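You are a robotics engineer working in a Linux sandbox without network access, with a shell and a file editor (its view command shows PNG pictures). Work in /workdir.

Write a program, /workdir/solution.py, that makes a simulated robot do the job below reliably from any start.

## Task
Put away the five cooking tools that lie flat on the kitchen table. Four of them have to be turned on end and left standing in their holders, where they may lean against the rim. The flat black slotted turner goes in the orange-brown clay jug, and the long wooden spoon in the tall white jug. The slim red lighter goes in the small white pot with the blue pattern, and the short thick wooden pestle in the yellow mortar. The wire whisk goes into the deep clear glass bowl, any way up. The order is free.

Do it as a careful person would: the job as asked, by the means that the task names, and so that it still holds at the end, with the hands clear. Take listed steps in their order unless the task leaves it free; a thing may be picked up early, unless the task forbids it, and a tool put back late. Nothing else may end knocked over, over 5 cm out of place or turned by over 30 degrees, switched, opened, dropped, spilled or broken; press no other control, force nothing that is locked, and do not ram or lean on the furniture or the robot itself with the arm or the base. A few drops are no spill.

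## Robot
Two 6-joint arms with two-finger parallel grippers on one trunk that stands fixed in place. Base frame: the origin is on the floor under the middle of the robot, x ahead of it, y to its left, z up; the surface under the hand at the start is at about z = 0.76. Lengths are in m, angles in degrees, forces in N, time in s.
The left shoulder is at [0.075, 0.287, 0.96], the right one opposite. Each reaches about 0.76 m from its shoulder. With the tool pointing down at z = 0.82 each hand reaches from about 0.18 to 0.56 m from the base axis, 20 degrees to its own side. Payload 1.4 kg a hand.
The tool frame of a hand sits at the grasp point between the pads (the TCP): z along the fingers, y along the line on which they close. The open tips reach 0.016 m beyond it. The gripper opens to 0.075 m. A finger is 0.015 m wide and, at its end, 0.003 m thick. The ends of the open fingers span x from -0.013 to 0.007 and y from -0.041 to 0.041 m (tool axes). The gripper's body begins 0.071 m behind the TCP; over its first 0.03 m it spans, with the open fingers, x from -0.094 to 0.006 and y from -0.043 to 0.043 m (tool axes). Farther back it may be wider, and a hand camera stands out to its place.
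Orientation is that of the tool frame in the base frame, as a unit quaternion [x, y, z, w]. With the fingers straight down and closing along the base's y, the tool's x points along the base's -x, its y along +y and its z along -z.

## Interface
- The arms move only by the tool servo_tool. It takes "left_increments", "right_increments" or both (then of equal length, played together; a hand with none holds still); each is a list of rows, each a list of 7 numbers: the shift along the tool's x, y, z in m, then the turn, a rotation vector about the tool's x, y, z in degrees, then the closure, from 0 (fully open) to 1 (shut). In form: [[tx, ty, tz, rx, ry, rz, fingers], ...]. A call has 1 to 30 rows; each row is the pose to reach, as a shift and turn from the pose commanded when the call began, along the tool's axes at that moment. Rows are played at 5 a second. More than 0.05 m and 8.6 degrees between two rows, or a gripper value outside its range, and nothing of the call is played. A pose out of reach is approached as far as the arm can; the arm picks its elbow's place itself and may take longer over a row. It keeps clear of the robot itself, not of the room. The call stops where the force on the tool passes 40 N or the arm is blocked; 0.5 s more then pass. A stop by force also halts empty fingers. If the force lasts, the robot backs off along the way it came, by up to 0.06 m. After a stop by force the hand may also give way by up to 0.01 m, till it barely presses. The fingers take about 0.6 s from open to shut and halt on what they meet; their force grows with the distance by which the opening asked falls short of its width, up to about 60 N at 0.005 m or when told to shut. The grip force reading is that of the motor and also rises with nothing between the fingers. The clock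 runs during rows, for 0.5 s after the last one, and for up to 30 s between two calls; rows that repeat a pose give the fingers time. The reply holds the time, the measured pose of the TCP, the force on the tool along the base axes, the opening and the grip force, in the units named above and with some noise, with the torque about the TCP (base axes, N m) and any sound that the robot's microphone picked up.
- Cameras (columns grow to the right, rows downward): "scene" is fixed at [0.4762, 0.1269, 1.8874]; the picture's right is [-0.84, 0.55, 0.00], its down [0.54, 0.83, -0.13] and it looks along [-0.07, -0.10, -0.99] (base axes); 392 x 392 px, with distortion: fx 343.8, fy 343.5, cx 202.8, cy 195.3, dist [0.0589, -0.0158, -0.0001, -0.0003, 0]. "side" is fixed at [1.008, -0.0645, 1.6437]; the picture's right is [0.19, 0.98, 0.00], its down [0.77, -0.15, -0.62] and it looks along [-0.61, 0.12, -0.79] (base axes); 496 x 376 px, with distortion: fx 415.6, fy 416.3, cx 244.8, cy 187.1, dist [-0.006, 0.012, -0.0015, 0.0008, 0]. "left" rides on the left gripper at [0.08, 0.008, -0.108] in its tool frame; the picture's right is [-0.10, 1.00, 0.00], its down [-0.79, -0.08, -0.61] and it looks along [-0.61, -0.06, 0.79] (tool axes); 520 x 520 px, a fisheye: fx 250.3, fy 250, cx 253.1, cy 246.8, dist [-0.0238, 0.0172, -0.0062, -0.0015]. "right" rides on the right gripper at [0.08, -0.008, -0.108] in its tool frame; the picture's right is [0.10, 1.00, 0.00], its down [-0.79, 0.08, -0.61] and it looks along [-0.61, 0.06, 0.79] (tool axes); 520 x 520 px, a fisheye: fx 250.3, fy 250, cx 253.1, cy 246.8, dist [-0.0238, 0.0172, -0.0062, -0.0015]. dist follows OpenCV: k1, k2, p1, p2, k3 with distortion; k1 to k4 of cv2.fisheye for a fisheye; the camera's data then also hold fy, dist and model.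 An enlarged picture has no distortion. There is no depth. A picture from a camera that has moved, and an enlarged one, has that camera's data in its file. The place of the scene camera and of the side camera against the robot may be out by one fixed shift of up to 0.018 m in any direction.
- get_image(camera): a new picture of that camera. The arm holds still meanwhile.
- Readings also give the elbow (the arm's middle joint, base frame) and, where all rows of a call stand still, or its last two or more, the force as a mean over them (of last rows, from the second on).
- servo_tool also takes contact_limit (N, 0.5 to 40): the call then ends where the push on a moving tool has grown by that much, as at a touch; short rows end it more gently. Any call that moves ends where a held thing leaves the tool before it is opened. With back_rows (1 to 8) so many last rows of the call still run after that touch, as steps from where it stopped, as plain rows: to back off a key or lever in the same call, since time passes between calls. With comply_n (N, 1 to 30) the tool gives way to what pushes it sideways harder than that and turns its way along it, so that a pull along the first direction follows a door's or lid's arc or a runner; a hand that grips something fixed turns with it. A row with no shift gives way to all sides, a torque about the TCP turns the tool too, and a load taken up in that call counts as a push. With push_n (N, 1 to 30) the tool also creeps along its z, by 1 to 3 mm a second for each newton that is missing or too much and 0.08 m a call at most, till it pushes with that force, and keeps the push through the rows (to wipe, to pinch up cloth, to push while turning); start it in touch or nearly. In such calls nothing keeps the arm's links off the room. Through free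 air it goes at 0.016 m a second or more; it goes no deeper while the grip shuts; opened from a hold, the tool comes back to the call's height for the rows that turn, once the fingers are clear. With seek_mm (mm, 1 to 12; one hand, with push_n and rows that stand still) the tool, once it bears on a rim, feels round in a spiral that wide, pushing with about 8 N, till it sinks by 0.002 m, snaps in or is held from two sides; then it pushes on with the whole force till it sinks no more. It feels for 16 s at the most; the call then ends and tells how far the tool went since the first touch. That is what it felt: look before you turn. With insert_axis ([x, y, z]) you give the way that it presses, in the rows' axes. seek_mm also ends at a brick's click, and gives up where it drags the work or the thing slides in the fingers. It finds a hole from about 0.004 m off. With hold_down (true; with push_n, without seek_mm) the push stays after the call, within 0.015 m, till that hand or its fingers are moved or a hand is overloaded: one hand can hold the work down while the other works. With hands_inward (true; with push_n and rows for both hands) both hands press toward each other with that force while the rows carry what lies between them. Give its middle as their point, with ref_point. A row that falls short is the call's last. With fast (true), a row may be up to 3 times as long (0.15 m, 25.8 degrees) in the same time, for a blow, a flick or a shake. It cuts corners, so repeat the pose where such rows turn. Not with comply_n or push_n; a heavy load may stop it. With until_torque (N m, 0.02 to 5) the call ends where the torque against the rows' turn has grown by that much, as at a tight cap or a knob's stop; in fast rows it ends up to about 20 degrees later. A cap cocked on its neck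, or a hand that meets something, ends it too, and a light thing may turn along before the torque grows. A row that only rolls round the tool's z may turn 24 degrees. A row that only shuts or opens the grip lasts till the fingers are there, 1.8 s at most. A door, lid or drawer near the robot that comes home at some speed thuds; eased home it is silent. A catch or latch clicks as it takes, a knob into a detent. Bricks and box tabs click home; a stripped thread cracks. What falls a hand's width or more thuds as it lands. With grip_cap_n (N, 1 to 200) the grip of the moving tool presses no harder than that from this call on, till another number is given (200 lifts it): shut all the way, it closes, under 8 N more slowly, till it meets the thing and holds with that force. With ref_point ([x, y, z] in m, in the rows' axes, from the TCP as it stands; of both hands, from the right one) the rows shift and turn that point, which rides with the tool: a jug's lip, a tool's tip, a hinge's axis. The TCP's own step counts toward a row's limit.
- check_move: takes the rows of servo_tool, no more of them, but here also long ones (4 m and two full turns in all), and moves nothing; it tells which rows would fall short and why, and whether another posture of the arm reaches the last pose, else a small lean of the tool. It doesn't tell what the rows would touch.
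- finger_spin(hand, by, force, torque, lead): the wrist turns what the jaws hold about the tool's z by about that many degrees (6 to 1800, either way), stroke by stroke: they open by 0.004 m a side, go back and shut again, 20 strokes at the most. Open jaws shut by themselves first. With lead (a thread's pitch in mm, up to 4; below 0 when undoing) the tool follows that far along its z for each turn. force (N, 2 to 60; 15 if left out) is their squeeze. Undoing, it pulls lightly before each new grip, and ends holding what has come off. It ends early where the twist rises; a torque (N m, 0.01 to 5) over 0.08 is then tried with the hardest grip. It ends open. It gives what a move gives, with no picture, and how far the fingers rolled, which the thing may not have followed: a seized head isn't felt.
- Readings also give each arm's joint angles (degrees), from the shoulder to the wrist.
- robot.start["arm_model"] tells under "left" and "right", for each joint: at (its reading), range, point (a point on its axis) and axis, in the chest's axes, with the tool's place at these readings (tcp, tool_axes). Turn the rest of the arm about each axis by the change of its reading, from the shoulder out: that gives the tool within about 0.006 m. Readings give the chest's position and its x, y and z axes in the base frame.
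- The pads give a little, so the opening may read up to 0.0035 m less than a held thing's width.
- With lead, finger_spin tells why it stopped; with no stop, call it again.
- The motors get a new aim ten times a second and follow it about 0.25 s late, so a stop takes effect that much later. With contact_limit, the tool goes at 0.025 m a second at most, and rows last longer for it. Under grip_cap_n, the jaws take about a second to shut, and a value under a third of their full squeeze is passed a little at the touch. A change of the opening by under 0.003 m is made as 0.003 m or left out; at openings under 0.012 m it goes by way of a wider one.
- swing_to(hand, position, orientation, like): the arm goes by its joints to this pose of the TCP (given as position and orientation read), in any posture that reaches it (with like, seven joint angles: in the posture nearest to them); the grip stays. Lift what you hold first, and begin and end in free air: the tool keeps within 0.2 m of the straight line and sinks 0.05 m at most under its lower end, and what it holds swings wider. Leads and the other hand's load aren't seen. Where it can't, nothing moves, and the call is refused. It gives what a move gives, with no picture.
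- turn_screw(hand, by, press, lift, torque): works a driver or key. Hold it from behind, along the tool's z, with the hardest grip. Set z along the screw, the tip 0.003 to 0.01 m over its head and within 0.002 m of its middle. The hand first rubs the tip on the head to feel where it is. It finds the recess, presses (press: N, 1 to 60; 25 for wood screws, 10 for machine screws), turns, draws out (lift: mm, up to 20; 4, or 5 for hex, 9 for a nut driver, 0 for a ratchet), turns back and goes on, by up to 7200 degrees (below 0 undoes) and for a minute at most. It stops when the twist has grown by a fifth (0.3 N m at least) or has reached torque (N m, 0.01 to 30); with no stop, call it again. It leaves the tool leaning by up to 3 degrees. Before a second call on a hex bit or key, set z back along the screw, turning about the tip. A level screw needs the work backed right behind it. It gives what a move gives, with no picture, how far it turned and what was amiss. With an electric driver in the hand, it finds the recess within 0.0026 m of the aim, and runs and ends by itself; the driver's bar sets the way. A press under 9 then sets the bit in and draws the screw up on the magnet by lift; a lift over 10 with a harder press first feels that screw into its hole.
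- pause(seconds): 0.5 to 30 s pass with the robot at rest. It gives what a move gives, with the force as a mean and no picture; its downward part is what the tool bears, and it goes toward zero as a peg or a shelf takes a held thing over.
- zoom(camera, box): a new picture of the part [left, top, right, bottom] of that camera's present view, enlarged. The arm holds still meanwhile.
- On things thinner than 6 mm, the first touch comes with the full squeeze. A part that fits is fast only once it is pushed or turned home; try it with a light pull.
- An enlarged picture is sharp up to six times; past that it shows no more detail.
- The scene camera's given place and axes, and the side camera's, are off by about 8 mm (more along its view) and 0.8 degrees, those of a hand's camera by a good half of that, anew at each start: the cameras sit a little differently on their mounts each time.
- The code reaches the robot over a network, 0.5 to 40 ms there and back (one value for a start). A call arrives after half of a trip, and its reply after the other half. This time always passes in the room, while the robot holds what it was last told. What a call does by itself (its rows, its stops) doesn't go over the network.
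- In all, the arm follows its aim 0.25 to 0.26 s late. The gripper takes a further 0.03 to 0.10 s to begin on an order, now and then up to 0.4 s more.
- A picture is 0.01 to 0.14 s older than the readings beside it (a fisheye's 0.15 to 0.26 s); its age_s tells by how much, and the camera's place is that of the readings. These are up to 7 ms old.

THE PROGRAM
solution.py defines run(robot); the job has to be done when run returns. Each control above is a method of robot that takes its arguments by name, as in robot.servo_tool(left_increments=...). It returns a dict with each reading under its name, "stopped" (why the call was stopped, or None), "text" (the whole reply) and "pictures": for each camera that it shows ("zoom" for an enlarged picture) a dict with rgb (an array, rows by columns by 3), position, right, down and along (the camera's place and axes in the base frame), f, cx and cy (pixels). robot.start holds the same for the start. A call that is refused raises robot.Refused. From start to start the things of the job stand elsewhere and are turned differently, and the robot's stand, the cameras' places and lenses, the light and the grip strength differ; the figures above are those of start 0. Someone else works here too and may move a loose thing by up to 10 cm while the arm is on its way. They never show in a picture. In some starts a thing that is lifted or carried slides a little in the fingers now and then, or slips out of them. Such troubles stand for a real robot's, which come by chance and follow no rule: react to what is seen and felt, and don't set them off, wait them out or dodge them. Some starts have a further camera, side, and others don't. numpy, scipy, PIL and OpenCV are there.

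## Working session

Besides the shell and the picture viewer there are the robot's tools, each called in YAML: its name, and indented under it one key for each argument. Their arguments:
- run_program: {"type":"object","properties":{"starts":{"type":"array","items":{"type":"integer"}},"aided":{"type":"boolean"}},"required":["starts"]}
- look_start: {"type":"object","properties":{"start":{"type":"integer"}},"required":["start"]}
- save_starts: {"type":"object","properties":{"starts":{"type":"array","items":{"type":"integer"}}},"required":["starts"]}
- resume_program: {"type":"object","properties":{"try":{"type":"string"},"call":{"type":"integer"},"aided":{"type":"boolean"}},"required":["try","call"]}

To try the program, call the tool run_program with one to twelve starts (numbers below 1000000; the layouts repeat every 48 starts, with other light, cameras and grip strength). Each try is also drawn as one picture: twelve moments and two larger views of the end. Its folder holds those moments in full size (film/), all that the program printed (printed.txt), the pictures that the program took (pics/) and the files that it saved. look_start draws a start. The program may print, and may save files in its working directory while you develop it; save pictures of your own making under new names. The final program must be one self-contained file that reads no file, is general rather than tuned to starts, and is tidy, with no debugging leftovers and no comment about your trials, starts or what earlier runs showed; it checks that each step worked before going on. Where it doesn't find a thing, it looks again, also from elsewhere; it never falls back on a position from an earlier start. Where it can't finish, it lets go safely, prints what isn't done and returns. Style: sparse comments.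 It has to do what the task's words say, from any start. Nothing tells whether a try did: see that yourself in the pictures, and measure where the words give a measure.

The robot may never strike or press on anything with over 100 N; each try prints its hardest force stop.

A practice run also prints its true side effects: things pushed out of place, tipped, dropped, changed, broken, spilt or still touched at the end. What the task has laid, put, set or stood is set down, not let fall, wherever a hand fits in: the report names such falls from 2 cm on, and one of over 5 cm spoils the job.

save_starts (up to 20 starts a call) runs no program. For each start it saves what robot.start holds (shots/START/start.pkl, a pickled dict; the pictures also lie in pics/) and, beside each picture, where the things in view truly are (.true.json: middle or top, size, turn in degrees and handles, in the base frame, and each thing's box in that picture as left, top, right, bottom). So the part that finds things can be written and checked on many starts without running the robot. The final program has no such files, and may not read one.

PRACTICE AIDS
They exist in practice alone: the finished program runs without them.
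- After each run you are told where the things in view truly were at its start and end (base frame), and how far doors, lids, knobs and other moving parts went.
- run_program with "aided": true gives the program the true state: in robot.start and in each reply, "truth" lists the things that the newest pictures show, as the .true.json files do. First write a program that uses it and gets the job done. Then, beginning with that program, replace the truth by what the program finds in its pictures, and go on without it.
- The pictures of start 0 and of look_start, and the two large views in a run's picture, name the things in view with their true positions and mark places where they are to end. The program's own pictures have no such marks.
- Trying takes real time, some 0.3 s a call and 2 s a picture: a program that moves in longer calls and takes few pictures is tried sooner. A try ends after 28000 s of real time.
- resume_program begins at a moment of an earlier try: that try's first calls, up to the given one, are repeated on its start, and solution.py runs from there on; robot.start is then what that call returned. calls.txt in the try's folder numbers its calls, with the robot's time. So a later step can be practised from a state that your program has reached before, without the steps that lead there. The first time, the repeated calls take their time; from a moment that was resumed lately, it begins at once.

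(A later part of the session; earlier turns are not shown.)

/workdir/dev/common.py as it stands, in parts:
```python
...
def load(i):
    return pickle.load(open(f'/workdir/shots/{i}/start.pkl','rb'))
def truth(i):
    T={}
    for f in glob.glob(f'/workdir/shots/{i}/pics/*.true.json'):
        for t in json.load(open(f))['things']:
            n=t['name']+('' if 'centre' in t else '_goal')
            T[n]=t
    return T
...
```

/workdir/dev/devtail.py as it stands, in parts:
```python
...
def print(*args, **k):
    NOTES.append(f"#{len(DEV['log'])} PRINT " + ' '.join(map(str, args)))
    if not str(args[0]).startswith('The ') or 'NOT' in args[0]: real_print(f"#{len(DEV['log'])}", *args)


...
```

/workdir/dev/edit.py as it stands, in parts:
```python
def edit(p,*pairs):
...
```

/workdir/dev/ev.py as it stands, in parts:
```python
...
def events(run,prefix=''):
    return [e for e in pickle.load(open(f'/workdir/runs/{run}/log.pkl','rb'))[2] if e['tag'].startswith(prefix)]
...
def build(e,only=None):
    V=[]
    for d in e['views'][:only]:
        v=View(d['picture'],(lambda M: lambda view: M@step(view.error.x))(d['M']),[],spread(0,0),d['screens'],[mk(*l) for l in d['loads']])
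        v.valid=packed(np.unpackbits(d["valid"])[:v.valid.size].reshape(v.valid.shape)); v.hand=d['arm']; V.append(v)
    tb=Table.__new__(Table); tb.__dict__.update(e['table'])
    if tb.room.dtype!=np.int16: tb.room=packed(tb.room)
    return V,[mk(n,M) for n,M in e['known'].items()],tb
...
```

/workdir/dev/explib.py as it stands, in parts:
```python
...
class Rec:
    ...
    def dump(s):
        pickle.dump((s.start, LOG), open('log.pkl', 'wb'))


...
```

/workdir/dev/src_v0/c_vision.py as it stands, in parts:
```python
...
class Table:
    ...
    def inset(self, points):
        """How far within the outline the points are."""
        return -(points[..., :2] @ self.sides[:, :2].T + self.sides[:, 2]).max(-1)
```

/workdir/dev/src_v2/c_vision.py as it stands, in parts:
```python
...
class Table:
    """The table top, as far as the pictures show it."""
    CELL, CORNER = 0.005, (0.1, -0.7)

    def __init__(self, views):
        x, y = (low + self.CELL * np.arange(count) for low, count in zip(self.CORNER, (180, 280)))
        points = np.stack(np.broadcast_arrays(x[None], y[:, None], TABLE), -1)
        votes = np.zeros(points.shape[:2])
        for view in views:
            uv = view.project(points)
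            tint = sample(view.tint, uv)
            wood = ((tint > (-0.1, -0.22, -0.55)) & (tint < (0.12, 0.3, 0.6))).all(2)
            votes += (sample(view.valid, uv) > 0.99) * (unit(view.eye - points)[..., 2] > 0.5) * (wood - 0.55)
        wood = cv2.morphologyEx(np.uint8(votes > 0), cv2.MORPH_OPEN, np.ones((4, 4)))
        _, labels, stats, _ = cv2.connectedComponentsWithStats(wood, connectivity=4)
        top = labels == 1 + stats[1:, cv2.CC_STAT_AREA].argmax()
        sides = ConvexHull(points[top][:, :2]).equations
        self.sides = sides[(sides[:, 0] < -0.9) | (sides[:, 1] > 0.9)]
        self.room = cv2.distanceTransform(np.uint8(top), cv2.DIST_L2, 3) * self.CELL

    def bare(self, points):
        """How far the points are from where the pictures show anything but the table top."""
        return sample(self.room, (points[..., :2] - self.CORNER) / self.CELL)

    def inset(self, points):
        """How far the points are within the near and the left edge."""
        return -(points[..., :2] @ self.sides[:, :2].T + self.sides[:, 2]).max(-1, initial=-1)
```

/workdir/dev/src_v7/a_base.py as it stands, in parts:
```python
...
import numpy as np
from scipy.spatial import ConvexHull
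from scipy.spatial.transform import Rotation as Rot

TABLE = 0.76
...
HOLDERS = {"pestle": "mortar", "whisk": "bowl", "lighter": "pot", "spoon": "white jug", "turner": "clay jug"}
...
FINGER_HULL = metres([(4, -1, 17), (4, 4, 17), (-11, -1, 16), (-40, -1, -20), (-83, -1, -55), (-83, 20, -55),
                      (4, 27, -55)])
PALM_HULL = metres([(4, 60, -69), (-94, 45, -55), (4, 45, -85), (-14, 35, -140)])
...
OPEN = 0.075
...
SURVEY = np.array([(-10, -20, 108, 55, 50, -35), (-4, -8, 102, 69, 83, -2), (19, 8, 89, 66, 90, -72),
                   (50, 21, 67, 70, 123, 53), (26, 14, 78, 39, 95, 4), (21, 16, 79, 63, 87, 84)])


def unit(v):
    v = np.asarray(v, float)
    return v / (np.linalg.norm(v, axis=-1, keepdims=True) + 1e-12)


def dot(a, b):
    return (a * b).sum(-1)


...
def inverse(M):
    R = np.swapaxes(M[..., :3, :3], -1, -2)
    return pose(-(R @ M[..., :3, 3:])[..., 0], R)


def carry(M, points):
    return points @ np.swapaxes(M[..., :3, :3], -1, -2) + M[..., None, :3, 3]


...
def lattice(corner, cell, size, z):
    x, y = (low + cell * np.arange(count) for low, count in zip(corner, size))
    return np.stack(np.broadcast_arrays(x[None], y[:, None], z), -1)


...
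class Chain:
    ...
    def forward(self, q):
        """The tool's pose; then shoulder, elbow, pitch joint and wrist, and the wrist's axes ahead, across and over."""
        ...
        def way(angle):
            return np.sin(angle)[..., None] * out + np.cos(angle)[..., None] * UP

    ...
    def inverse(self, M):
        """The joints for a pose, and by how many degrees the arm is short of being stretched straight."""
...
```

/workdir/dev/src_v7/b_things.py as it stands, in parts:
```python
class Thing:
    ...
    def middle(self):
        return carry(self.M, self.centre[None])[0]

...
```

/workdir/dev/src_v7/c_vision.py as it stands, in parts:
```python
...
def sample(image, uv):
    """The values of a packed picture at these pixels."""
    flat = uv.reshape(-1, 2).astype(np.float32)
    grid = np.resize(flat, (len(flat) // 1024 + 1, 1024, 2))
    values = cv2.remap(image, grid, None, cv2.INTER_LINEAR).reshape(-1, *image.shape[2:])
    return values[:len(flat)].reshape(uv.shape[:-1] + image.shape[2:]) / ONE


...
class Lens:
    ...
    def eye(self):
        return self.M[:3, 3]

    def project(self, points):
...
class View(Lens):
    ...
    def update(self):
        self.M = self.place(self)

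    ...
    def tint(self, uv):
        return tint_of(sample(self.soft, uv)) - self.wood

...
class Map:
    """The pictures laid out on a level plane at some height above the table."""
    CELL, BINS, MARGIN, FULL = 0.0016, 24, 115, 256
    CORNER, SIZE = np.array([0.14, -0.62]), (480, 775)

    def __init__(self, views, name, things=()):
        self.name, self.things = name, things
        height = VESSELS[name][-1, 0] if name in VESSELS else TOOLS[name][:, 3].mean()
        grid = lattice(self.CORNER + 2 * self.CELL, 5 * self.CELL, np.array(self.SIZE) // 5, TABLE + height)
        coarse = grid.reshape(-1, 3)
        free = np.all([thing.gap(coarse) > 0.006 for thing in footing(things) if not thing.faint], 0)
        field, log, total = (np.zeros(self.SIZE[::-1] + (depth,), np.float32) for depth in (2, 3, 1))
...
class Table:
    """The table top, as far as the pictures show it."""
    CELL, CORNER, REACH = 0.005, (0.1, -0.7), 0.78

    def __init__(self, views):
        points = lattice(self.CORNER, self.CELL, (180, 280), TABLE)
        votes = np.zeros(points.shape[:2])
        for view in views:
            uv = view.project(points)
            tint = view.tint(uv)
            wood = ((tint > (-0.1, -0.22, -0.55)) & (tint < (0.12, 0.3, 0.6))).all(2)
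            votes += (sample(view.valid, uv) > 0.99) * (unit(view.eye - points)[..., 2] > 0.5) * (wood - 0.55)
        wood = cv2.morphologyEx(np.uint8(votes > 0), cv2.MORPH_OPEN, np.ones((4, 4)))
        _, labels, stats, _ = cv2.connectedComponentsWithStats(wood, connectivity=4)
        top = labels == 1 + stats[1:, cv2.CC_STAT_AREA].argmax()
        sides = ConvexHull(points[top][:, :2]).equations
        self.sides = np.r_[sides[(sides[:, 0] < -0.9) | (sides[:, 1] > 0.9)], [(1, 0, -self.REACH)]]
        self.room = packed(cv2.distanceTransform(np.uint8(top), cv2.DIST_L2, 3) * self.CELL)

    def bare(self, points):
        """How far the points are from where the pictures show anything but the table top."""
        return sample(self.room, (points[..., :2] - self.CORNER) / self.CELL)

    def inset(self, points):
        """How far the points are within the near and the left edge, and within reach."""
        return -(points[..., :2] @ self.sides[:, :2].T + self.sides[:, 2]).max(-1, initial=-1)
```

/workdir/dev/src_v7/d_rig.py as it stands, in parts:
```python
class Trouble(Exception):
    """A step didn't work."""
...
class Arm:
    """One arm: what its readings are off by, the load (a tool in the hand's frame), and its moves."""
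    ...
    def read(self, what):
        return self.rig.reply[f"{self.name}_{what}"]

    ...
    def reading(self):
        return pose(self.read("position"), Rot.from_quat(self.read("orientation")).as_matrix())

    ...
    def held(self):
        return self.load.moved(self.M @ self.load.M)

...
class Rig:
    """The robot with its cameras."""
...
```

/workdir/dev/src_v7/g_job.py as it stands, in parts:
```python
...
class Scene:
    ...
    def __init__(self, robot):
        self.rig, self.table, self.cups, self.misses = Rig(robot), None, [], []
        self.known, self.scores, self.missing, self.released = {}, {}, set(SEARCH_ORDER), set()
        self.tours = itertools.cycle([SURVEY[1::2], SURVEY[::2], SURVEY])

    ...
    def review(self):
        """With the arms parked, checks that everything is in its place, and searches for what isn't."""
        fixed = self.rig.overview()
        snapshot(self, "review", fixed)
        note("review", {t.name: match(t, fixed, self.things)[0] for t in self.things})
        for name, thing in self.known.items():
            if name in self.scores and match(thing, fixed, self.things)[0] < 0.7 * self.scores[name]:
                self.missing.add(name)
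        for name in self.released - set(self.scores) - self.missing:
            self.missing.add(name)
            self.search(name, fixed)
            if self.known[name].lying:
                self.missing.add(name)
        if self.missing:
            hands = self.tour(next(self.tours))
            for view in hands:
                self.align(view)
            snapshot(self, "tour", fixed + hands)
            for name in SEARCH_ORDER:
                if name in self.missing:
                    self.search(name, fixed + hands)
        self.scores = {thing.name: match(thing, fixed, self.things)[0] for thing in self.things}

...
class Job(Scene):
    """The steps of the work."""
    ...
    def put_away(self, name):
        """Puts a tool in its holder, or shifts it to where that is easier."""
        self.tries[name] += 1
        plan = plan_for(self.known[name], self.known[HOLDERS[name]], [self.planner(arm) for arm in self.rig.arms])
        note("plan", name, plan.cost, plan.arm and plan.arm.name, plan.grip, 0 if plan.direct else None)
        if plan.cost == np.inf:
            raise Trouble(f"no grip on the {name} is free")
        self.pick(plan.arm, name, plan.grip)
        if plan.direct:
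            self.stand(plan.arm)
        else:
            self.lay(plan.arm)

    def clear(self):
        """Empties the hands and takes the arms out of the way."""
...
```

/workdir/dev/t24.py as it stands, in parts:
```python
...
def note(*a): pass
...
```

```bash
cd /workdir/dev; cat dv.py; cat > t64.py <<'E'
from ev import *
st=pickle.load(open('/workdir/shots/0/start.pkl','rb'))
class R: start=st
rig=Rig(R); arm=rig.arms[1]
print(arm.chain.limits)
pts=lattice((0.25,-0.95),0.05,(10,12),TABLE+0.02)
for q in [(-10,-20,108,55,50,-35),(-45,-8,102,69,83,-2),(-50,0,92,65,90,0),(-50,8,85,62,90,0),(-55,14,78,50,90,0),(-45,10,80,55,90,0)]:
    M=arm.forward(np.array(q,float)); L=Lens(st['pictures']['right']); L.M=M@arm.mount
    uv=L.project(pts); way=L.eye-pts
    own=carry(inverse(M),pts.reshape(-1,3))
    valid=np.zeros((520,520),np.uint8); v,u=np.indices(valid.shape); valid[np.hypot(u-L.c[0],v-L.c[1])<1.0*L.f[0]]=1
    finger=FINGER_HULL+[0,0.0375,0]
    for hull in (finger,finger*[1,-1,1],np.r_[PALM_HULL,PALM_HULL*[1,-1,1]]):
        c=cv2.convexHull(np.int32(L.project(carry(M,hull)))); cv2.fillConvexPoly(valid,c,0)
    ok=valid[np.clip(uv[...,1].astype(int),0,519),np.clip(uv[...,0].astype(int),0,519)]
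    w=ok*np.clip(L.f[0]*0.0016*way[...,2]/dot(way,way),0,0.7)**2*np.clip(4*unit(way)[...,2]-2.4,0,1)
    print(q,'tcp',M[:3,3].round(2),'eye',L.eye.round(2))
    for row,y in zip(w.T,np.arange(10)*0.05+0.25): print('   x%.2f'%y,''.join('%x'%min(15,int(np.ceil(a*20))) if a>0.02 else '.' for a in row))
E
python3 t64.py | awk '/tcp/{n++; h[n]=$0; r=0; next} n==0{print; next} {r++; a[r]=a[r] $0} END{for(i=1;i<=n;i++)print h[i]; for(i=1;i<=10;i++)print a[i]}'
```

```text
from common import *
import time
for f in sorted(glob.glob('/workdir/dev/src/*.py')): exec(compile(open(f).read(),f,'exec'))
np.set_printoptions(precision=2,suppress=True,linewidth=200)
def true_world(i):
    T=truth(i%48)
    if i%48+48<60: T={**truth(i%48+48),**T}
    W={}
    for n,k,add in [('clay jug','clay jug_goal',90),('white jug','milk jug_goal',0),('pot','lighter pot_goal',0),('mortar','mortar_goal',0)]:
        if k in T: W[n]=Vessel(n,pose(np.r_[T[k]['top'][:2],TABLE],turn(np.radians(T[k]['yaw']+add)*UP)))
    if 'white jug' not in W and 'milk jug' in T:
        t=T['milk jug']; a=np.radians(t['yaw']); W['white jug']=Vessel('white jug',pose(np.r_[t['centre'][:2],TABLE]-0.013*level(a),turn(a*UP)))
    W['bowl']=Vessel('bowl',pose(np.r_[T['glass bowl']['centre'][:2],TABLE]))
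    for n,k,add in [('turner','turner',0),('spoon','wooden spoon',0),('whisk','whisk',0),('pestle','pestle',-90),('lighter','lighter',-90)]:
        t=T[k]; R=turn([0,0,np.radians(t['yaw']+add+(180 if n=='pestle' and t['tilt']>90 else 0))])
        W[n]=Tool(n,pose(np.r_[t['centre'][:2],TABLE+(0.004 if n=='pestle' and t['centre'][2]>0.78 else 0)]-R[:,0]*TOOLS[n][-1,0]/2,R))
    return W
def rgb(v): return np.clip(np.exp(v.log)-25,0,255).astype(np.uint8)
def draw(v,P,im=None,k=2,col=(0,255,0)):
    if im is None: im=cv2.resize(rgb(v),None,fx=k,fy=k,interpolation=cv2.INTER_CUBIC)
    for u in v.project(P): 
        if np.abs(u).max()<5000: cv2.circle(im,tuple(int(x) for x in np.round((u+0.5)*k-0.5)),1,col,-1)
    return im
RUNS=[f'006_start{i}' for i in [97,102,105,106,108,109,136,137,138,140,141,143]]+[f'005_start{i}' for i in (0,3,4,5)]
class Replay:
    """feeds recorded survey pictures"""
    def __init__(s,run):
        s.start,s.log=runlog(run); s.rig=Rig(s)
    def zoom(s,**k): return s.cur
    get_image=zoom
    def pause(s,**k): return s.rig.reply
    def views(s,tags=('tile','side','calib')):
        F=[];H=[]
        for n,t,k,o in s.log:
            s.cur=o
            if n=='servo_tool': s.rig.reply=o
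            elif t in tags and n=='zoom': F.append(s.rig.zoom(k['camera'],np.array([.5,0,.8]),.5)); F[-1].cam=k['camera']
            elif t in tags and n=='get_image' and k['camera'] in('left','right'): H.append(s.rig.hand_view(s.rig.arms[k['camera']=='right']))
        return F,H
[[-148.  173.]
 [ -88.  118.]
 [   2.  175.]
 [ -88.   88.]
 [   2.  178.]
 [-118.  118.]]
(-10, -20, 108, 55, 50, -35) tcp [ 0.35 -0.26  1.08] eye [ 0.25 -0.36  1.08]
(-45, -8, 102, 69, 83, -2) tcp [ 0.26 -0.47  1.02] eye [ 0.16 -0.41  1.1 ]
(-50, 0, 92, 65, 90, 0) tcp [ 0.27 -0.55  1.04] eye [ 0.19 -0.46  1.11]
(-50, 8, 85, 62, 90, 0) tcp [ 0.3  -0.58  1.03] eye [ 0.21 -0.49  1.1 ]
(-55, 14, 78, 50, 90, 0) tcp [ 0.31 -0.66  1.05] eye [ 0.23 -0.56  1.09]
(-45, 10, 80, 55, 90, 0) tcp [ 0.35 -0.59  1.06] eye [ 0.26 -0.51  1.1 ]
   x0.25 ...........a   x0.25 ...1258aaaaa   x0.25 ..1368aaaaa.   x0.25 ..247aaaaa..   x0.25 1258aaaaa...   x0.25 .1368a..aa..
   x0.30 ............   x0.30 ....2479aaaa   x0.30 ..12579aaaaa   x0.30 ..2479aaaa..   x0.30 .258aaa.....   x0.30 .1358aaaa...
   x0.35 ............   x0.35 ....13579aaa   x0.35 ...2368aaaaa   x0.35 ..1368aaaaa.   x0.35 .2479aaa....   x0.35 .1257aaaa...
   x0.40 ............   x0.40 ......357889   x0.40 ...124689aa9   x0.40 ...24689aaa.   x0.40 .13579aa....   x0.40 ..2468aaaa..
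   x0.45 ............   x0.45 ......234566   x0.45 ....12457777   x0.45 ...124678888   x0.45 ..236789....   x0.45 ..12478aaa..
   x0.50 ............   x0.50 .......12333   x0.50 .....1234444   x0.50 ....12356665   x0.50 ...235667...   x0.50 ...13467888.
   x0.55 ............   x0.55 .........111   x0.55 .......12222   x0.55 .....1223332   x0.55 ....12334...   x0.55 ....12455654
   x0.60 ............   x0.60 ............   x0.60 ............   x0.60 ........1111   x0.60 ......111...   x0.60 .....1223332
   x0.65 ............   x0.65 ............   x0.65 ............   x0.65 ............   x0.65 ............   x0.65 ........111.
   x0.70 ............   x0.70 ............   x0.70 ............   x0.70 ............   x0.70 ............   x0.70 ............
```

```bash
cd /workdir/dev; cat > t65.py <<'E'
from ev import *
for d in sorted(glob.glob('/workdir/runs/02[2-4]_*')):
    e=events(d.split('/')[-1])[-1]; tb=Table.__new__(Table); tb.__dict__.update(e['table'])
    near=tb.sides[tb.sides[:,0]<-0.9]
    print(d[-8:],[round(float(((near[:,1]*y+near[:,2])/-near[:,0]).max()),2) for y in (0.3,0,-0.4,-0.6,-0.7,-0.85)],'cups',[M[:2,3].round(2).tolist() for M in e['cups']])
E
python3 t65.py
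```

```text
start512 [0.31, 0.31, 0.31, 0.31, 0.31, 0.31] cups [[0.65, -0.4], [0.64, -0.53]]
start513 [0.32, 0.32, 0.32, 0.32, 0.32, 0.32] cups [[0.65, -0.39]]
start515 [0.26, 0.26, 0.26, 0.26, 0.26, 0.26] cups [[0.59, -0.35]]
start516 [0.26, 0.26, 0.25, 0.24, 0.24, 0.24] cups [[0.57, -0.54], [0.58, -0.41]]
start517 [0.3, 0.3, 0.31, 0.32, 0.32, 0.33] cups [[0.65, -0.43]]
start518 [0.3, 0.3, 0.3, 0.3, 0.3, 0.3] cups [[0.63, -0.35], [0.62, -0.48], [0.63, -0.48]]
start521 [0.27, 0.26, 0.25, 0.25, 0.24, 0.24] cups [[0.59, -0.41]]
start524 [0.25, 0.25, 0.25, 0.25, 0.25, 0.25] cups [[0.59, -0.35]]
start526 [0.3, 0.3, 0.3, 0.31, 0.31, 0.32] cups [[0.64, -0.39]]
start529 [0.36, 0.36, 0.35, 0.35, 0.35, 0.35] cups [[0.69, -0.4]]
start537 [0.37, 0.37, 0.37, 0.36, 0.36, 0.36] cups [[0.69, -0.53], [0.7, -0.4]]
start539 [0.3, 0.3, 0.3, 0.3, 0.31, 0.31] cups [[0.64, -0.35]]
start540 [0.51, 0.37, 0.35, 0.35, 0.35, 0.35] cups [[0.69, -0.4], [0.67, -0.52]]
start556 [0.35, 0.35, 0.35, 0.35, 0.35, 0.36] cups [[0.68, -0.52], [0.68, -0.39], [0.67, -0.51]]
start568 [0.31, 0.32, 0.34, 0.36, 0.37, 0.41] cups [[0.69, -0.44]]
start573 [0.3, 0.29, 0.29, 0.29, 0.29, 0.29] cups [[0.63, -0.46]]
start577 [0.36, 0.35, 0.35, 0.35, 0.35, 0.35] cups [[0.69, -0.4]]
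start583 [0.3, 0.3, 0.3, 0.3, 0.3, 0.31] cups [[0.62, -0.48], [0.63, -0.35], [0.61, -0.47]]
start586 [0.31, 0.31, 0.31, 0.31, 0.31, 0.31] cups [[0.64, -0.4]]
start588 [0.36, 0.36, 0.35, 0.35, 0.35, 0.35] cups [[0.68, -0.53], [0.69, -0.4]]
start594 [0.3, 0.3, 0.3, 0.3, 0.3, 0.3] cups [[0.62, -0.53], [0.63, -0.4], [0.63, -0.53]]
start596 [0.3, 0.3, 0.3, 0.3, 0.31, 0.31] cups [[0.63, -0.47], [0.64, -0.35]]
start604 [0.35, 0.35, 0.35, 0.35, 0.34, 0.34] cups [[0.68, -0.52], [0.69, -0.39], [0.67, -0.51]]
start618 [0.32, 0.31, 0.3, 0.3, 0.3, 0.3] cups [[0.62, -0.53], [0.63, -0.54], [0.64, -0.41]]
```

```bash
cd /workdir/dev; cat > t65.py <<'E'
from ev import *
rows=[];ims=[]
for d in sorted(glob.glob('/workdir/runs/01[89]_*')+glob.glob('/workdir/runs/02[0-4]_*')):
    E=events(d.split('/')[-1]); e=E[-1]; tb=Table.__new__(Table); tb.__dict__.update(e['table'])
    T=E[0]['truth']; p=np.array(T['pestle']['centre'][:2])
    top=tb.room>0; P=lattice(tb.CORNER,tb.CELL,(180,280),0)[top]
    near=tb.sides[tb.sides[:,0]<-0.9]; left=tb.sides[tb.sides[:,1]>0.9]
    hn=[((near[:,1]*y+near[:,2])/-near[:,0]).max()-p[0] for y in (0.35,0,-0.5)]
    hl=[((left[:,0]*x+left[:,2])/-left[:,1]).min(initial=9)-p[1] for x in (0.4,0.7)]
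    rows.append(hn+hl+[P[:,0].min()-p[0],np.percentile(P[:,0],0.5)-p[0],P[:,1].max()-p[1],np.percentile(P[:,1],99.5)-p[1]])
    if d.endswith(('540','568')): ims.append(np.uint8(top.T)*255)
R=np.array(rows)*1000
for q in (0,5,25,50,75,95,100): print(q,np.percentile(R,q,axis=0).round())
cv2.imwrite('s2.png',cv2.resize(np.hstack(ims),None,fx=2,fy=2))
E
python3 t65.py
```

```text
0 [-285. -293. -304.  567.  567. -307. -292.  567.  542.]
5 [-211. -213. -214.  661.  697. -215. -210.  697.  692.]
25 [-116. -117. -118.  770.  767. -121. -116.  772.  762.]
50 [-111. -111. -112.  772.  772. -116. -111.  774.  772.]
75 [-106. -109. -108.  777.  777. -111. -106.  782.  772.]
95 [ -66.  -99.  -97.  793.  794. -100. -100.  811.  787.]
100 [ 66. -68. -61. 811. 859. -72. -57. 862. 832.]
```

View /workdir/dev/s2.png

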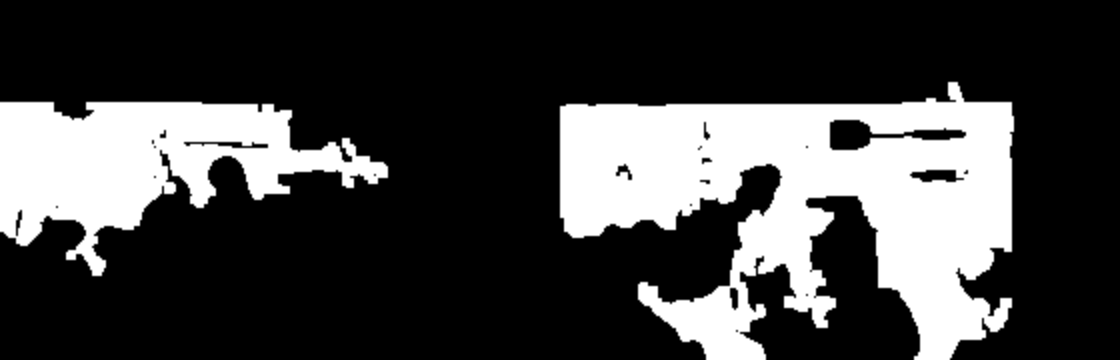

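```bash
cd /workdir/dev; cat > t65.py <<'E'
from ev import *
import pickle
data={}
for d in sorted(glob.glob('/workdir/runs/01[3-9]_*')+glob.glob('/workdir/runs/02[0-4]_*')):
    try: E=events(d.split('/')[-1])
    except Exception: continue
    if not E: continue
    i=int(d.split('start')[1]); e=E[0]
    p=np.array(truth(i%48)['pestle']['centre'][:2])
    if e['tag']!='survey': print(d,e['tag']); continue
    V,T,tb=build(e)
    pts=lattice(Table.CORNER,Table.CELL,(180,280),TABLE); W=[];S=[]
    for v in V:
        uv=v.project(pts); S.append((sample(v.valid,uv)>0.99)*(unit(v.eye-pts)[...,2]>0.5)); W.append(np.float16(v.tint(uv)))
    data[d[14:]]=(p,np.array(W),np.array(S),[v.hand for v in V],tb.sides)
pickle.dump(data,open('/tmp/tables.pkl','wb')); print(len(data))
E
python3 t65.py; ls -la /tmp/tables.pkl; free -g | head -2
```

```text
56
-rw-r--r-- 1 agent agent 389515965 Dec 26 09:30 /tmp/tables.pkl
               total        used        free      shared  buff/cache   available
Mem:               3           0           1           0           2           3
```

```bash
cd /workdir/dev; cat > t66.py <<'E'
from ev import *
import pickle
data=pickle.load(open('/tmp/tables.pkl','rb'))
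pts=lattice(Table.CORNER,Table.CELL,(180,280),TABLE)
def mask(W,S,lo,hi,th):
    W=np.float32(W); wood=((W>lo)&(W<hi)).all(-1)
    votes=(S*(wood-th)).sum(0)
    wood=cv2.morphologyEx(np.uint8(votes>0),cv2.MORPH_OPEN,np.ones((4,4)))
    _,labels,stats,_=cv2.connectedComponentsWithStats(wood,connectivity=4)
    return labels==1+stats[1:,cv2.CC_STAT_AREA].argmax(),wood
ims=[];R=[]
for k,(p,W,S,h,sides) in data.items():
    top,wood=mask(W,S,(-0.1,-0.22,-0.55),(0.12,0.3,0.6),0.55); P=pts[top]
    near=sides[sides[:,0]<-0.9]; left=sides[sides[:,1]>0.9]
    hn=[((near[:,1]*y+near[:,2])/-near[:,0]).max()-p[0] for y in (0.35,0,-0.5)]
    hl=[((left[:,0]*x+left[:,2])/-left[:,1]).min(initial=9)-p[1] for x in (0.4,0.7)]
    R.append(hn+hl+[np.percentile(P[:,0],0.5)-p[0],np.percentile(P[:,1],99.5)-p[1]])
    im=np.uint8(top.T*155+wood.T*100); cv2.putText(im,k[9:],(200,175),0,0.5,200,1); ims.append(im[:,:260])
R=np.array(R)*1000
for q in (0,2,5,25,50,75,95,100): print(q,np.percentile(R,q,axis=0).round())
bad=np.argsort(-np.abs(R-np.median(R,0)).max(1))[:12]
cv2.imwrite('s2.png',np.vstack([np.hstack([ims[j] for j in bad[a:a+4]]) for a in (0,4,8)]))
print([list(data)[j] for j in bad])
E
python3 t66.py
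```

```text
Traceback (most recent call last):
  File "/workdir/dev/t66.py", line 18, in <module>
    im=np.uint8(top.T*155+wood.T*100); cv2.putText(im,k[9:],(200,175),0,0.5,200,1); ims.append(im[:,:260])
                                       ~~~~~~~~~~~^^^^^^^^^^^^^^^^^^^^^^^^^^^^^^^^
cv2.error: OpenCV(4.12.0) :-1: error: (-5:Bad argument) in function 'putText'
> Overload resolution failed:
>  - Layout of the output array img is incompatible with cv::Mat
>  - Expected Ptr<cv::UMat> for argument 'img'
```

View /workdir/dev/s2.png

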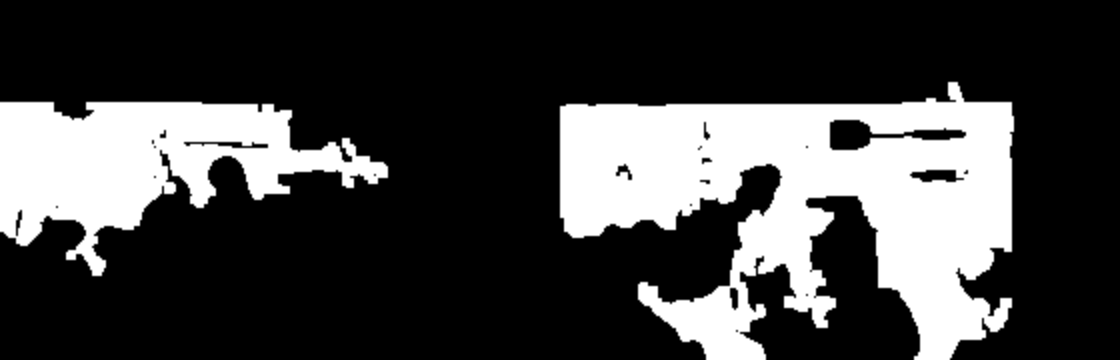

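```bash
cd /workdir/dev; sed -i 's/im=np.uint8(top.T\*155+wood.T\*100)/im=np.ascontiguousarray(np.uint8(top.T*155+wood.T*100))/' t66.py; python3 t66.py
```

```text
0 [-285. -293. -304.  567.  567. -297.  552.]
2 [-226. -230. -229.  646.  645. -225.  640.]
5 [-211. -213. -214.  661.  697. -210.  692.]
25 [-116. -117. -118.  770.  767. -116.  762.]
50 [-111. -111. -112.  772.  772. -111.  770.]
75 [-106. -109. -108.  777.  777. -106.  772.]
95 [-66. -99. -97. 793. 794. -98. 787.]
100 [ 66. -68. -61. 811. 859. -57. 832.]
['023_start540', '022_start521', '021_start483', '023_start537', '020_start441', '019_start401', '020_start447', '018_start3030', '020_start438', '019_start398', '019_start405', '023_start568']
```

View /workdir/dev/s2.png

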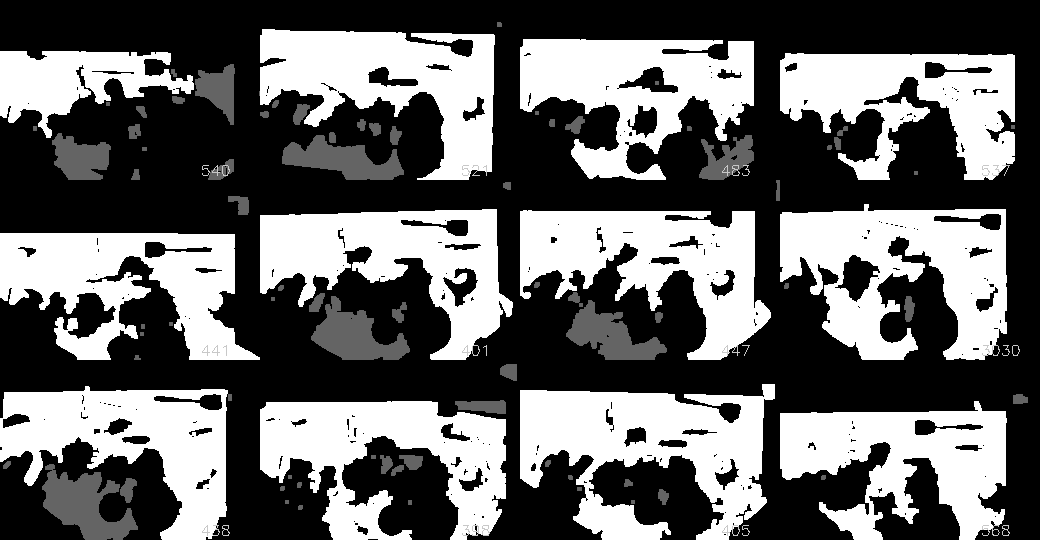

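```bash
cd /workdir/dev; cat > t67.py <<'E'
from ev import *
import pickle
data=pickle.load(open('/tmp/tables.pkl','rb'))
pts=lattice(Table.CORNER,Table.CELL,(180,280),TABLE)
R=[]
for k,(p,W,S,h,sides) in data.items():
    W=np.float32(W); wood=((W>(-0.1,-0.22,-0.55))&(W<(0.12,0.3,0.6))).all(-1)
    wood=cv2.morphologyEx(np.uint8((S*(wood-0.55)).sum(0)>0),cv2.MORPH_OPEN,np.ones((4,4)))
    _,labels,stats,_=cv2.connectedComponentsWithStats(wood,connectivity=4)
    top=(wood>0)&(stats[labels,cv2.CC_STAT_AREA]>600); P=pts[top]
    s=np.array(truth(int(k[9:])%48)['lighter']['centre'][:2])
    R.append([np.percentile(P[:,0],1)-s[0],np.percentile(P[:,1],99)-s[1],np.percentile(P[:,0],0.5)-s[0],np.percentile(P[:,1],99.5)-s[1]])
R=np.array(R)*1000
for q in (0,2,5,25,50,75,95,98,100): print(q,np.percentile(R,q,axis=0).round())
bad=np.argsort(-np.abs(R-np.median(R,0)).max(1))[:8]
for j in bad: print(list(data)[j],R[j].round(),truth(int(list(data)[j][9:])%48)['lighter']['centre'],truth(int(list(data)[j][9:])%48)['pestle']['centre'])
E
python3 t67.py
```

```text
0 [-245.  433. -250.  438.]
2 [-245.  438. -250.  443.]
5 [-245.  438. -250.  443.]
25 [-240.  443. -245.  448.]
50 [-235.  448. -240.  453.]
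75 [-235.  449. -235.  453.]
95 [-225.  466. -230.  476.]
98 [-225.  478. -225.  508.]
100 [-220.  478. -220.  510.]
019_start401 [-235.  478. -240.  510.] [0.495, 0.017, 0.766] [0.366, -0.302, 0.783]
020_start441 [-225.  473. -230.  510.] [0.595, 0.017, 0.766] [0.579, -0.184, 0.783]
020_start447 [-240.  478. -240.  498.] [0.495, 0.017, 0.766] [0.366, -0.302, 0.783]
021_start505 [-220.  448. -220.  453.] [0.495, 0.017, 0.766] [0.366, -0.302, 0.783]
019_start405 [-235.  448. -245.  468.] [0.495, 0.067, 0.766] [0.366, -0.252, 0.783]
022_start517 [-240.  463. -245.  468.] [0.545, -0.033, 0.766] [0.416, -0.352, 0.783]
023_start537 [-225.  448. -225.  453.] [0.595, 0.017, 0.766] [0.579, -0.184, 0.783]
024_start618 [-230.  433. -235.  438.] [0.545, 0.017, 0.766] [0.416, -0.302, 0.783]
```

```bash
cd /workdir/dev; python3 - <<'E'
from edit import edit
edit('a_base.py',('from scipy.spatial import ConvexHull\n',''),
 ('''                   (50, 21, 67, 70, 123, 53), (26, 14, 78, 39, 95, 4), (21, 16, 79, 63, 87, 84)])
''','''                   (50, 21, 67, 70, 123, 53), (26, 14, 78, 39, 95, 4), (21, 16, 79, 63, 87, 84)])
OUTWARD = np.array([(-62, 10, 80, 55, 90, 0), (-38, 16, 76, 50, 90, 0)])
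'''))
edit('c_vision.py',
 ('np.array([0.14, -0.62]), (480, 775)','np.array([0.14, -0.94]), (480, 975)'),
 ('''    CELL, CORNER, REACH = 0.005, (0.1, -0.7), 0.78
''','''    CELL, CORNER = 0.005, (0.1, -0.7)
    REACH = [(1, 0, -0.78), (0.6, -0.8, -0.87)]
'''),
 (('''        top = labels == 1 +''','''        self.room ='''),'''        top = (wood > 0) & (stats[labels, cv2.CC_STAT_AREA] > 600)
        near, left = np.percentile(points[top][:, 0], 0.7), np.percentile(points[top][:, 1], 99.3)
        self.sides = np.array([(-1, 0, near), (0, 1, -left), *self.REACH])
'''),
 ('.max(-1, initial=-1)','.max(-1)'))
edit('g_job.py',
 ('''itertools.cycle([SURVEY[1::2], SURVEY[::2], SURVEY])''','''itertools.cycle(np.r_[OUTWARD, part] for part in (SURVEY[1::2], SURVEY[::2], SURVEY))'''),
 ('''            raise Trouble(f"no grip on the {name} is free")''','''            self.missing.add(name)
            raise Trouble(f"no grip on the {name} is free")'''))
E
cat > drop.py <<'E'


DROPS = dict.fromkeys(HOLDERS, 1)
plain_play, plain_stand = Arm.play, Job.stand
ARMED = []


def dropping_stand(self, arm):
    name = arm.load.name
    ARMED[:] = [name] if DROPS[name] else []
    try:
        plain_stand(self, arm)
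    finally:
        ARMED.clear()


def dropping_play(self, poses, **options):
    if ARMED and self.load and len(poses) > 8:
        name = ARMED.pop()
        DROPS[name] -= 1
        k = int(np.random.default_rng(int(abs(self.reading[0, 3]) * 1e6)).integers(2, min(15, len(poses) - 3)))
        steps = inverse(self.reading) @ poses[:k + 2]
        rows = np.c_[steps[:, :3, 3], Rot.from_matrix(steps[:, :3, :3]).as_rotvec(degrees=True), np.ones(k + 2)]
        rows[k:, 6] = 1 - (self.read("opening") + 0.016) / OPEN
        self.rig.reply = self.rig.robot.servo_tool(**{self.name + "_increments": rows.tolist()})
        print("FORCED", name, k, "of", len(poses), self.held.middle.round(2))
        note("forced", self.held)
        plain_play(self, np.array([self.reading] * 4))
        raise Trouble("still held")
    plain_play(self, poses, **options)


Arm.play, Job.stand = dropping_play, dropping_stand
E
python3 build.py final; python3 lint.py; python3 build.py drop.py
```

```text
1681 lines
unused local outline {'eye'}
long []
[]
1825 lines
```

run_program:
  starts: [6216,721,734,747,6108,6163]
  aided: true

```text
start 6216: the program ran to its end; ended at 1523 s after 1149 calls; force stops 0; side effects: none; picture: runs/028_start6216/film.png
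truly, at the start (base frame, m): pestle middle [0.366, -0.352, 0.783], turned -84.0 degrees; mortar top [0.633, -0.295, 0.774], turned 160.0 degrees; turner middle [0.307, 0.152, 0.77], turned -88.0 degrees; clay jug top [0.589, 0.025, 0.765], turned -4.0 degrees; wooden spoon middle [0.353, -0.23, 0.77], turned -91.0 degrees; milk jug top [0.615, -0.139, 0.765], turned 170.0 degrees; lighter middle [0.495, -0.033, 0.766], turned 0.0 degrees; lighter pot top [0.47, -0.17, 0.765], turned 89.0 degrees; whisk middle [0.43, 0.2, 0.787], turned -90.0 degrees; glass bowl middle [0.6, 0.22, 0.796], turned -90.0 degrees; blue and white pot middle [0.47, -0.17, 0.808], turned 89.0 degrees; milk jug middle [0.603, -0.137, 0.835], turned 170.0 degrees; clay jug middle [0.59, 0.041, 0.843], turned -4.0 degrees; mortar middle [0.633, -0.295, 0.804], turned 160.0 degrees
truly, at the end (base frame, m): pestle middle [0.63, -0.418, 0.776], turned 48.0 degrees; mortar top [0.633, -0.295, 0.774], turned 160.0 degrees; turner middle [0.596, -0.02, 0.908], turned -85.0 degrees; wooden spoon middle [0.639, -0.15, 0.903], turned -23.0 degrees; milk jug top [0.615, -0.139, 0.765], turned 170.0 degrees; lighter middle [0.49, -0.162, 0.83], turned 140.0 degrees; lighter pot top [0.47, -0.17, 0.765], turned 89.0 degrees; whisk middle [0.598, 0.297, 0.84], turned 82.0 degrees; glass bowl middle [0.6, 0.22, 0.796], turned -90.0 degrees
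#151 FORCED pestle 11 of 25 [ 0.57 -0.38  0.98]
#152 Trying again: the pestle has slipped out
#202 Trying again: no grip on the pestle is free
#281 FORCED whisk 4 of 22 [0.48 0.14 0.97]
#282 Trying again: the whisk has slipped out
#439 Trying again: the left arm stopped: stopped in row 4 (left hand): the held thing left the tool; the commanded pose is now the measured one
#549 FORCED lighter 4 of 22 [ 0.43 -0.01  0.89]
#550 Trying again: the lighter has slipped out
#631 FORCED spoon 4 of 27 [ 0.37 -0.21  0.87]
#632 Trying again: the spoon has slipped out
#747 FORCED turner 10 of 29 [0.34 0.09 0.96]
#748 Trying again: the turner has slipped out
#847 Trying again: no grip on the pestle is free
#907 Trying again: no grip on the pestle is free
#949 Trying again: no grip on the pestle is free
#1089 Trying again: no grip on the pestle is free
#1149 The pestle is NOT seen in the mortar.

start 721: the program ran to its end; ended at 936 s after 757 calls; force stops 0; side effects: none; picture: runs/028_start721/film.png
truly, at the start (base frame, m): pestle middle [0.466, -0.302, 0.783], turned -84.0 degrees; mortar top [0.738, -0.263, 0.774], turned 12.0 degrees; turner middle [0.43, 0.174, 0.77], turned 95.0 degrees; clay jug top [0.717, 0.108, 0.765], turned 6.0 degrees; wooden spoon middle [0.453, -0.18, 0.77], turned -91.0 degrees; milk jug top [0.698, -0.067, 0.765], turned -37.0 degrees; lighter middle [0.595, 0.017, 0.766], turned 0.0 degrees; lighter pot top [0.545, -0.118, 0.765], turned -103.0 degrees; whisk middle [0.539, 0.266, 0.787], turned 90.0 degrees; glass bowl middle [0.688, 0.385, 0.796], turned 8.0 degrees; blue and white pot middle [0.545, -0.118, 0.808], turned -103.0 degrees
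truly, at the end (base frame, m): pestle middle [0.701, -0.293, 0.857], turned -28.0 degrees; mortar top [0.738, -0.263, 0.774], turned 12.0 degrees; turner middle [0.76, 0.095, 0.908], turned -12.0 degrees; clay jug top [0.717, 0.108, 0.765], turned 6.0 degrees; wooden spoon middle [0.725, -0.068, 0.903], turned 1.0 degrees; milk jug top [0.698, -0.067, 0.765], turned -37.0 degrees; lighter middle [0.561, -0.133, 0.83], turned 43.0 degrees; lighter pot top [0.545, -0.118, 0.765], turned -104.0 degrees; whisk middle [0.709, 0.462, 0.838], turned 87.0 degrees; glass bowl middle [0.688, 0.385, 0.796], turned 8.0 degrees
#75 FORCED pestle 2 of 31 [ 0.52 -0.38  0.88]
#76 Trying again: the pestle has slipped out
#190 FORCED whisk 10 of 19 [0.62 0.36 0.95]
#191 Trying again: the whisk has slipped out
#352 FORCED lighter 7 of 26 [0.58 0.27 0.96]
#353 Trying again: the lighter has slipped out
#485 FORCED spoon 13 of 31 [ 0.54 -0.12  0.98]
#486 Trying again: the spoon has slipped out
#645 FORCED turner 3 of 34 [0.48 0.14 0.87]
#646 Trying again: the turner has slipped out

start 734: the program ran to its end; ended at 891 s after 699 calls; force stops 0; side effects: none; picture: runs/028_start734/film.png
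truly, at the start (base frame, m): pestle middle [0.416, -0.252, 0.783], turned -84.0 degrees; mortar top [0.649, -0.184, 0.774], turned -175.0 degrees; turner middle [0.354, 0.343, 0.77], turned -97.0 degrees; clay jug top [0.66, 0.14, 0.765], turned -90.0 degrees; wooden spoon middle [0.403, -0.13, 0.77], turned -91.0 degrees; milk jug top [0.66, -0.01, 0.765], turned 170.0 degrees; lighter middle [0.545, 0.067, 0.766], turned 0.0 degrees; lighter pot top [0.501, -0.102, 0.765], turned -91.0 degrees; whisk middle [0.482, 0.339, 0.787], turned 81.0 degrees; glass bowl middle [0.65, 0.32, 0.796], turned -90.0 degrees; blue and white pot middle [0.501, -0.102, 0.808], turned -91.0 degrees; clay jug middle [0.676, 0.14, 0.843], turned -90.0 degrees; mug middle [0.62, -0.492, 0.806], turned -130.0 degrees; water glass middle [0.64, -0.35, 0.808], turned -90.0 degrees; milk jug middle [0.648, -0.008, 0.835], turned 170.0 degrees
truly, at the end (base frame, m): pestle middle [0.683, -0.215, 0.859], turned 178.0 degrees; mortar top [0.649, -0.184, 0.774], turned -175.0 degrees; turner middle [0.696, 0.113, 0.908], turned -38.0 degrees; wooden spoon middle [0.687, -0.013, 0.904], turned 6.0 degrees; milk jug top [0.66, -0.01, 0.765], turned 170.0 degrees; lighter middle [0.515, -0.118, 0.83], turned 38.0 degrees; lighter pot top [0.501, -0.102, 0.765], turned -91.0 degrees; whisk middle [0.653, 0.404, 0.84], turned 108.0 degrees; glass bowl middle [0.65, 0.32, 0.796], turned -91.0 degrees
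#75 FORCED pestle 3 of 29 [ 0.5  -0.33  0.91]
#76 Trying again: the pestle has slipped out
#233 FORCED whisk 6 of 13 [0.62 0.39 0.97]
#234 Trying again: the whisk has slipped out
#349 FORCED lighter 8 of 31 [0.47 0.17 0.91]
#350 Trying again: the lighter has slipped out
#482 FORCED spoon 7 of 30 [ 0.38 -0.09  0.91]
#483 Trying again: the spoon has slipped out
#600 FORCED turner 4 of 26 [0.41 0.33 0.92]
#601 Trying again: the turner has slipped out

start 747: the program ran to its end; ended at 1207 s after 919 calls; force stops 0; side effects: none; picture: runs/028_start747/film.png
truly, at the start (base frame, m): pestle middle [0.366, -0.252, 0.783], turned -84.0 degrees; mortar top [0.563, -0.209, 0.774], turned 101.0 degrees; turner middle [0.33, 0.23, 0.77], turned -90.0 degrees; clay jug top [0.61, 0.14, 0.765], turned -90.0 degrees; wooden spoon middle [0.353, -0.13, 0.77], turned -91.0 degrees; milk jug top [0.608, -0.038, 0.765], turned 57.0 degrees; lighter middle [0.495, 0.067, 0.766], turned 0.0 degrees; lighter pot top [0.453, -0.061, 0.765], turned 71.0 degrees; whisk middle [0.432, 0.405, 0.786], turned -95.0 degrees; glass bowl middle [0.641, 0.411, 0.796], turned 87.0 degrees; blue and white pot middle [0.453, -0.061, 0.808], turned 71.0 degrees; clay jug middle [0.626, 0.14, 0.843], turned -90.0 degrees; milk jug middle [0.615, -0.028, 0.835], turned 57.0 degrees; mortar middle [0.563, -0.209, 0.804], turned 101.0 degrees
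truly, at the end (base frame, m): pestle middle [0.598, -0.243, 0.858], turned 33.0 degrees; mortar top [0.563, -0.209, 0.774], turned 101.0 degrees; turner middle [0.64, 0.106, 0.908], turned -50.0 degrees; clay jug top [0.61, 0.14, 0.765], turned -90.0 degrees; wooden spoon middle [0.627, -0.06, 0.902], turned -52.0 degrees; lighter middle [0.534, -0.062, 0.766], turned -170.0 degrees; lighter pot top [0.453, -0.061, 0.765], turned 71.0 degrees; whisk middle [0.704, 0.364, 0.842], turned -35.0 degrees; glass bowl middle [0.641, 0.411, 0.796], turned 87.0 degrees
#75 FORCED pestle 12 of 31 [ 0.47 -0.38  1.01]
#76 Trying again: the pestle has slipped out
#190 FORCED whisk 13 of 20 [0.61 0.38 0.92]
#191 Trying again: the whisk has slipped out
#353 FORCED lighter 12 of 20 [ 0.49 -0.    0.96]
#354 Trying again: the lighter has slipped out
#418 Trying again: no grip on the lighter is free
#477 FORCED spoon 8 of 37 [ 0.35 -0.16  0.9 ]
#478 Trying again: the spoon has slipped out
#644 FORCED turner 2 of 25 [0.32 0.24 0.9 ]
#645 Trying again: the turner has slipped out
#739 Trying again: no grip on the lighter is free
#781 Trying again: no grip on the lighter is free
#838 Trying again: no grip on the lighter is free
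#877 Trying again: no grip on the lighter is free
#919 The lighter is NOT seen in the pot.

start 6108: the program ran to its end; ended at 1098 s after 850 calls; force stops 0; side effects: pestle was dropped, not set down; whisk was dropped, not set down; picture: runs/028_start6108/film.png
truly, at the start (base frame, m): pestle middle [0.466, -0.302, 0.783], turned -84.0 degrees; mortar top [0.646, -0.26, 0.774], turned -88.0 degrees; turner middle [0.43, 0.18, 0.77], turned -90.0 degrees; clay jug top [0.71, 0.09, 0.765], turned -90.0 degrees; wooden spoon middle [0.453, -0.18, 0.77], turned -91.0 degrees; milk jug top [0.751, -0.11, 0.765], turned 32.0 degrees; lighter middle [0.595, 0.017, 0.766], turned 0.0 degrees; lighter pot top [0.592, -0.112, 0.765], turned -75.0 degrees; whisk middle [0.54, 0.125, 0.787], turned 91.0 degrees; glass bowl middle [0.7, 0.27, 0.796], turned -90.0 degrees
truly, at the end (base frame, m): pestle middle [0.62, -0.22, 0.856], turned -162.0 degrees; mortar top [0.646, -0.26, 0.774], turned -88.0 degrees; turner middle [0.755, 0.087, 0.908], turned -1.0 degrees; wooden spoon middle [0.761, -0.085, 0.903], turned 77.0 degrees; milk jug top [0.751, -0.11, 0.765], turned 32.0 degrees; lighter middle [0.608, -0.126, 0.83], turned -132.0 degrees; lighter pot top [0.592, -0.112, 0.765], turned -75.0 degrees; whisk middle [0.774, 0.31, 0.839], turned 47.0 degrees; glass bowl middle [0.704, 0.269, 0.796], turned -91.0 degrees
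#75 FORCED pestle 7 of 29 [ 0.43 -0.38  1.04]
#76 Trying again: the pestle has slipped out
#190 FORCED whisk 12 of 25 [0.59 0.29 0.96]
#191 Trying again: the whisk has slipped out
#449 FORCED lighter 11 of 22 [0.53 0.07 0.93]
#450 Trying again: the lighter has slipped out
#557 FORCED spoon 6 of 32 [ 0.41 -0.07  0.96]
#558 Trying again: the spoon has slipped out
#679 FORCED turner 9 of 32 [0.42 0.26 0.87]
#680 Trying again: the turner has slipped out

start 6163: the program ran to its end; ended at 1080 s after 862 calls; force stops 0; side effects: none; picture: runs/028_start6163/film.png
truly, at the start (base frame, m): pestle middle [0.366, -0.302, 0.783], turned -84.0 degrees; mortar top [0.55, -0.262, 0.774], turned 178.0 degrees; turner middle [0.343, 0.221, 0.77], turned 95.0 degrees; clay jug top [0.588, 0.054, 0.765], turned -87.0 degrees; wooden spoon middle [0.353, -0.18, 0.77], turned -91.0 degrees; milk jug top [0.624, -0.096, 0.765], turned 22.0 degrees; lighter middle [0.495, 0.017, 0.766], turned 0.0 degrees; lighter pot top [0.48, -0.122, 0.765], turned 171.0 degrees; whisk middle [0.45, 0.3, 0.787], turned -93.0 degrees; glass bowl middle [0.6, 0.27, 0.796], turned -90.0 degrees; blue and white pot middle [0.48, -0.122, 0.808], turned 171.0 degrees; clay jug middle [0.604, 0.055, 0.843], turned -87.0 degrees; mug middle [0.57, -0.542, 0.806], turned -130.0 degrees; water glass middle [0.59, -0.4, 0.808], turned -90.0 degrees; mortar middle [0.55, -0.262, 0.804], turned 178.0 degrees; milk jug middle [0.636, -0.091, 0.835], turned 22.0 degrees
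truly, at the end (base frame, m): pestle middle [0.555, -0.31, 0.857], turned -10.0 degrees; mortar top [0.55, -0.262, 0.774], turned 178.0 degrees; turner middle [0.586, 0.008, 0.909], turned -101.0 degrees; wooden spoon middle [0.652, -0.098, 0.903], turned 2.0 degrees; milk jug top [0.624, -0.096, 0.765], turned 22.0 degrees; lighter middle [0.503, -0.119, 0.83], turned -80.0 degrees; lighter pot top [0.48, -0.122, 0.765], turned 171.0 degrees; whisk middle [0.661, 0.216, 0.835], turned -47.0 degrees; glass bowl middle [0.6, 0.27, 0.796], turned -90.0 degrees
#75 FORCED pestle 2 of 33 [ 0.4  -0.36  0.86]
#76 Trying again: the pestle has slipped out
#177 Trying again: the whisk has been moved
#283 FORCED whisk 9 of 37 [0.52 0.33 0.93]
#284 Trying again: the whisk has slipped out
#418 FORCED lighter 6 of 20 [0.46 0.03 0.89]
#419 Trying again: the lighter has slipped out
#526 FORCED spoon 11 of 31 [ 0.38 -0.1   0.92]
#527 Trying again: the spoon has slipped out
#642 FORCED turner 6 of 36 [0.47 0.19 0.95]
#643 Trying again: the turner has slipped out
```

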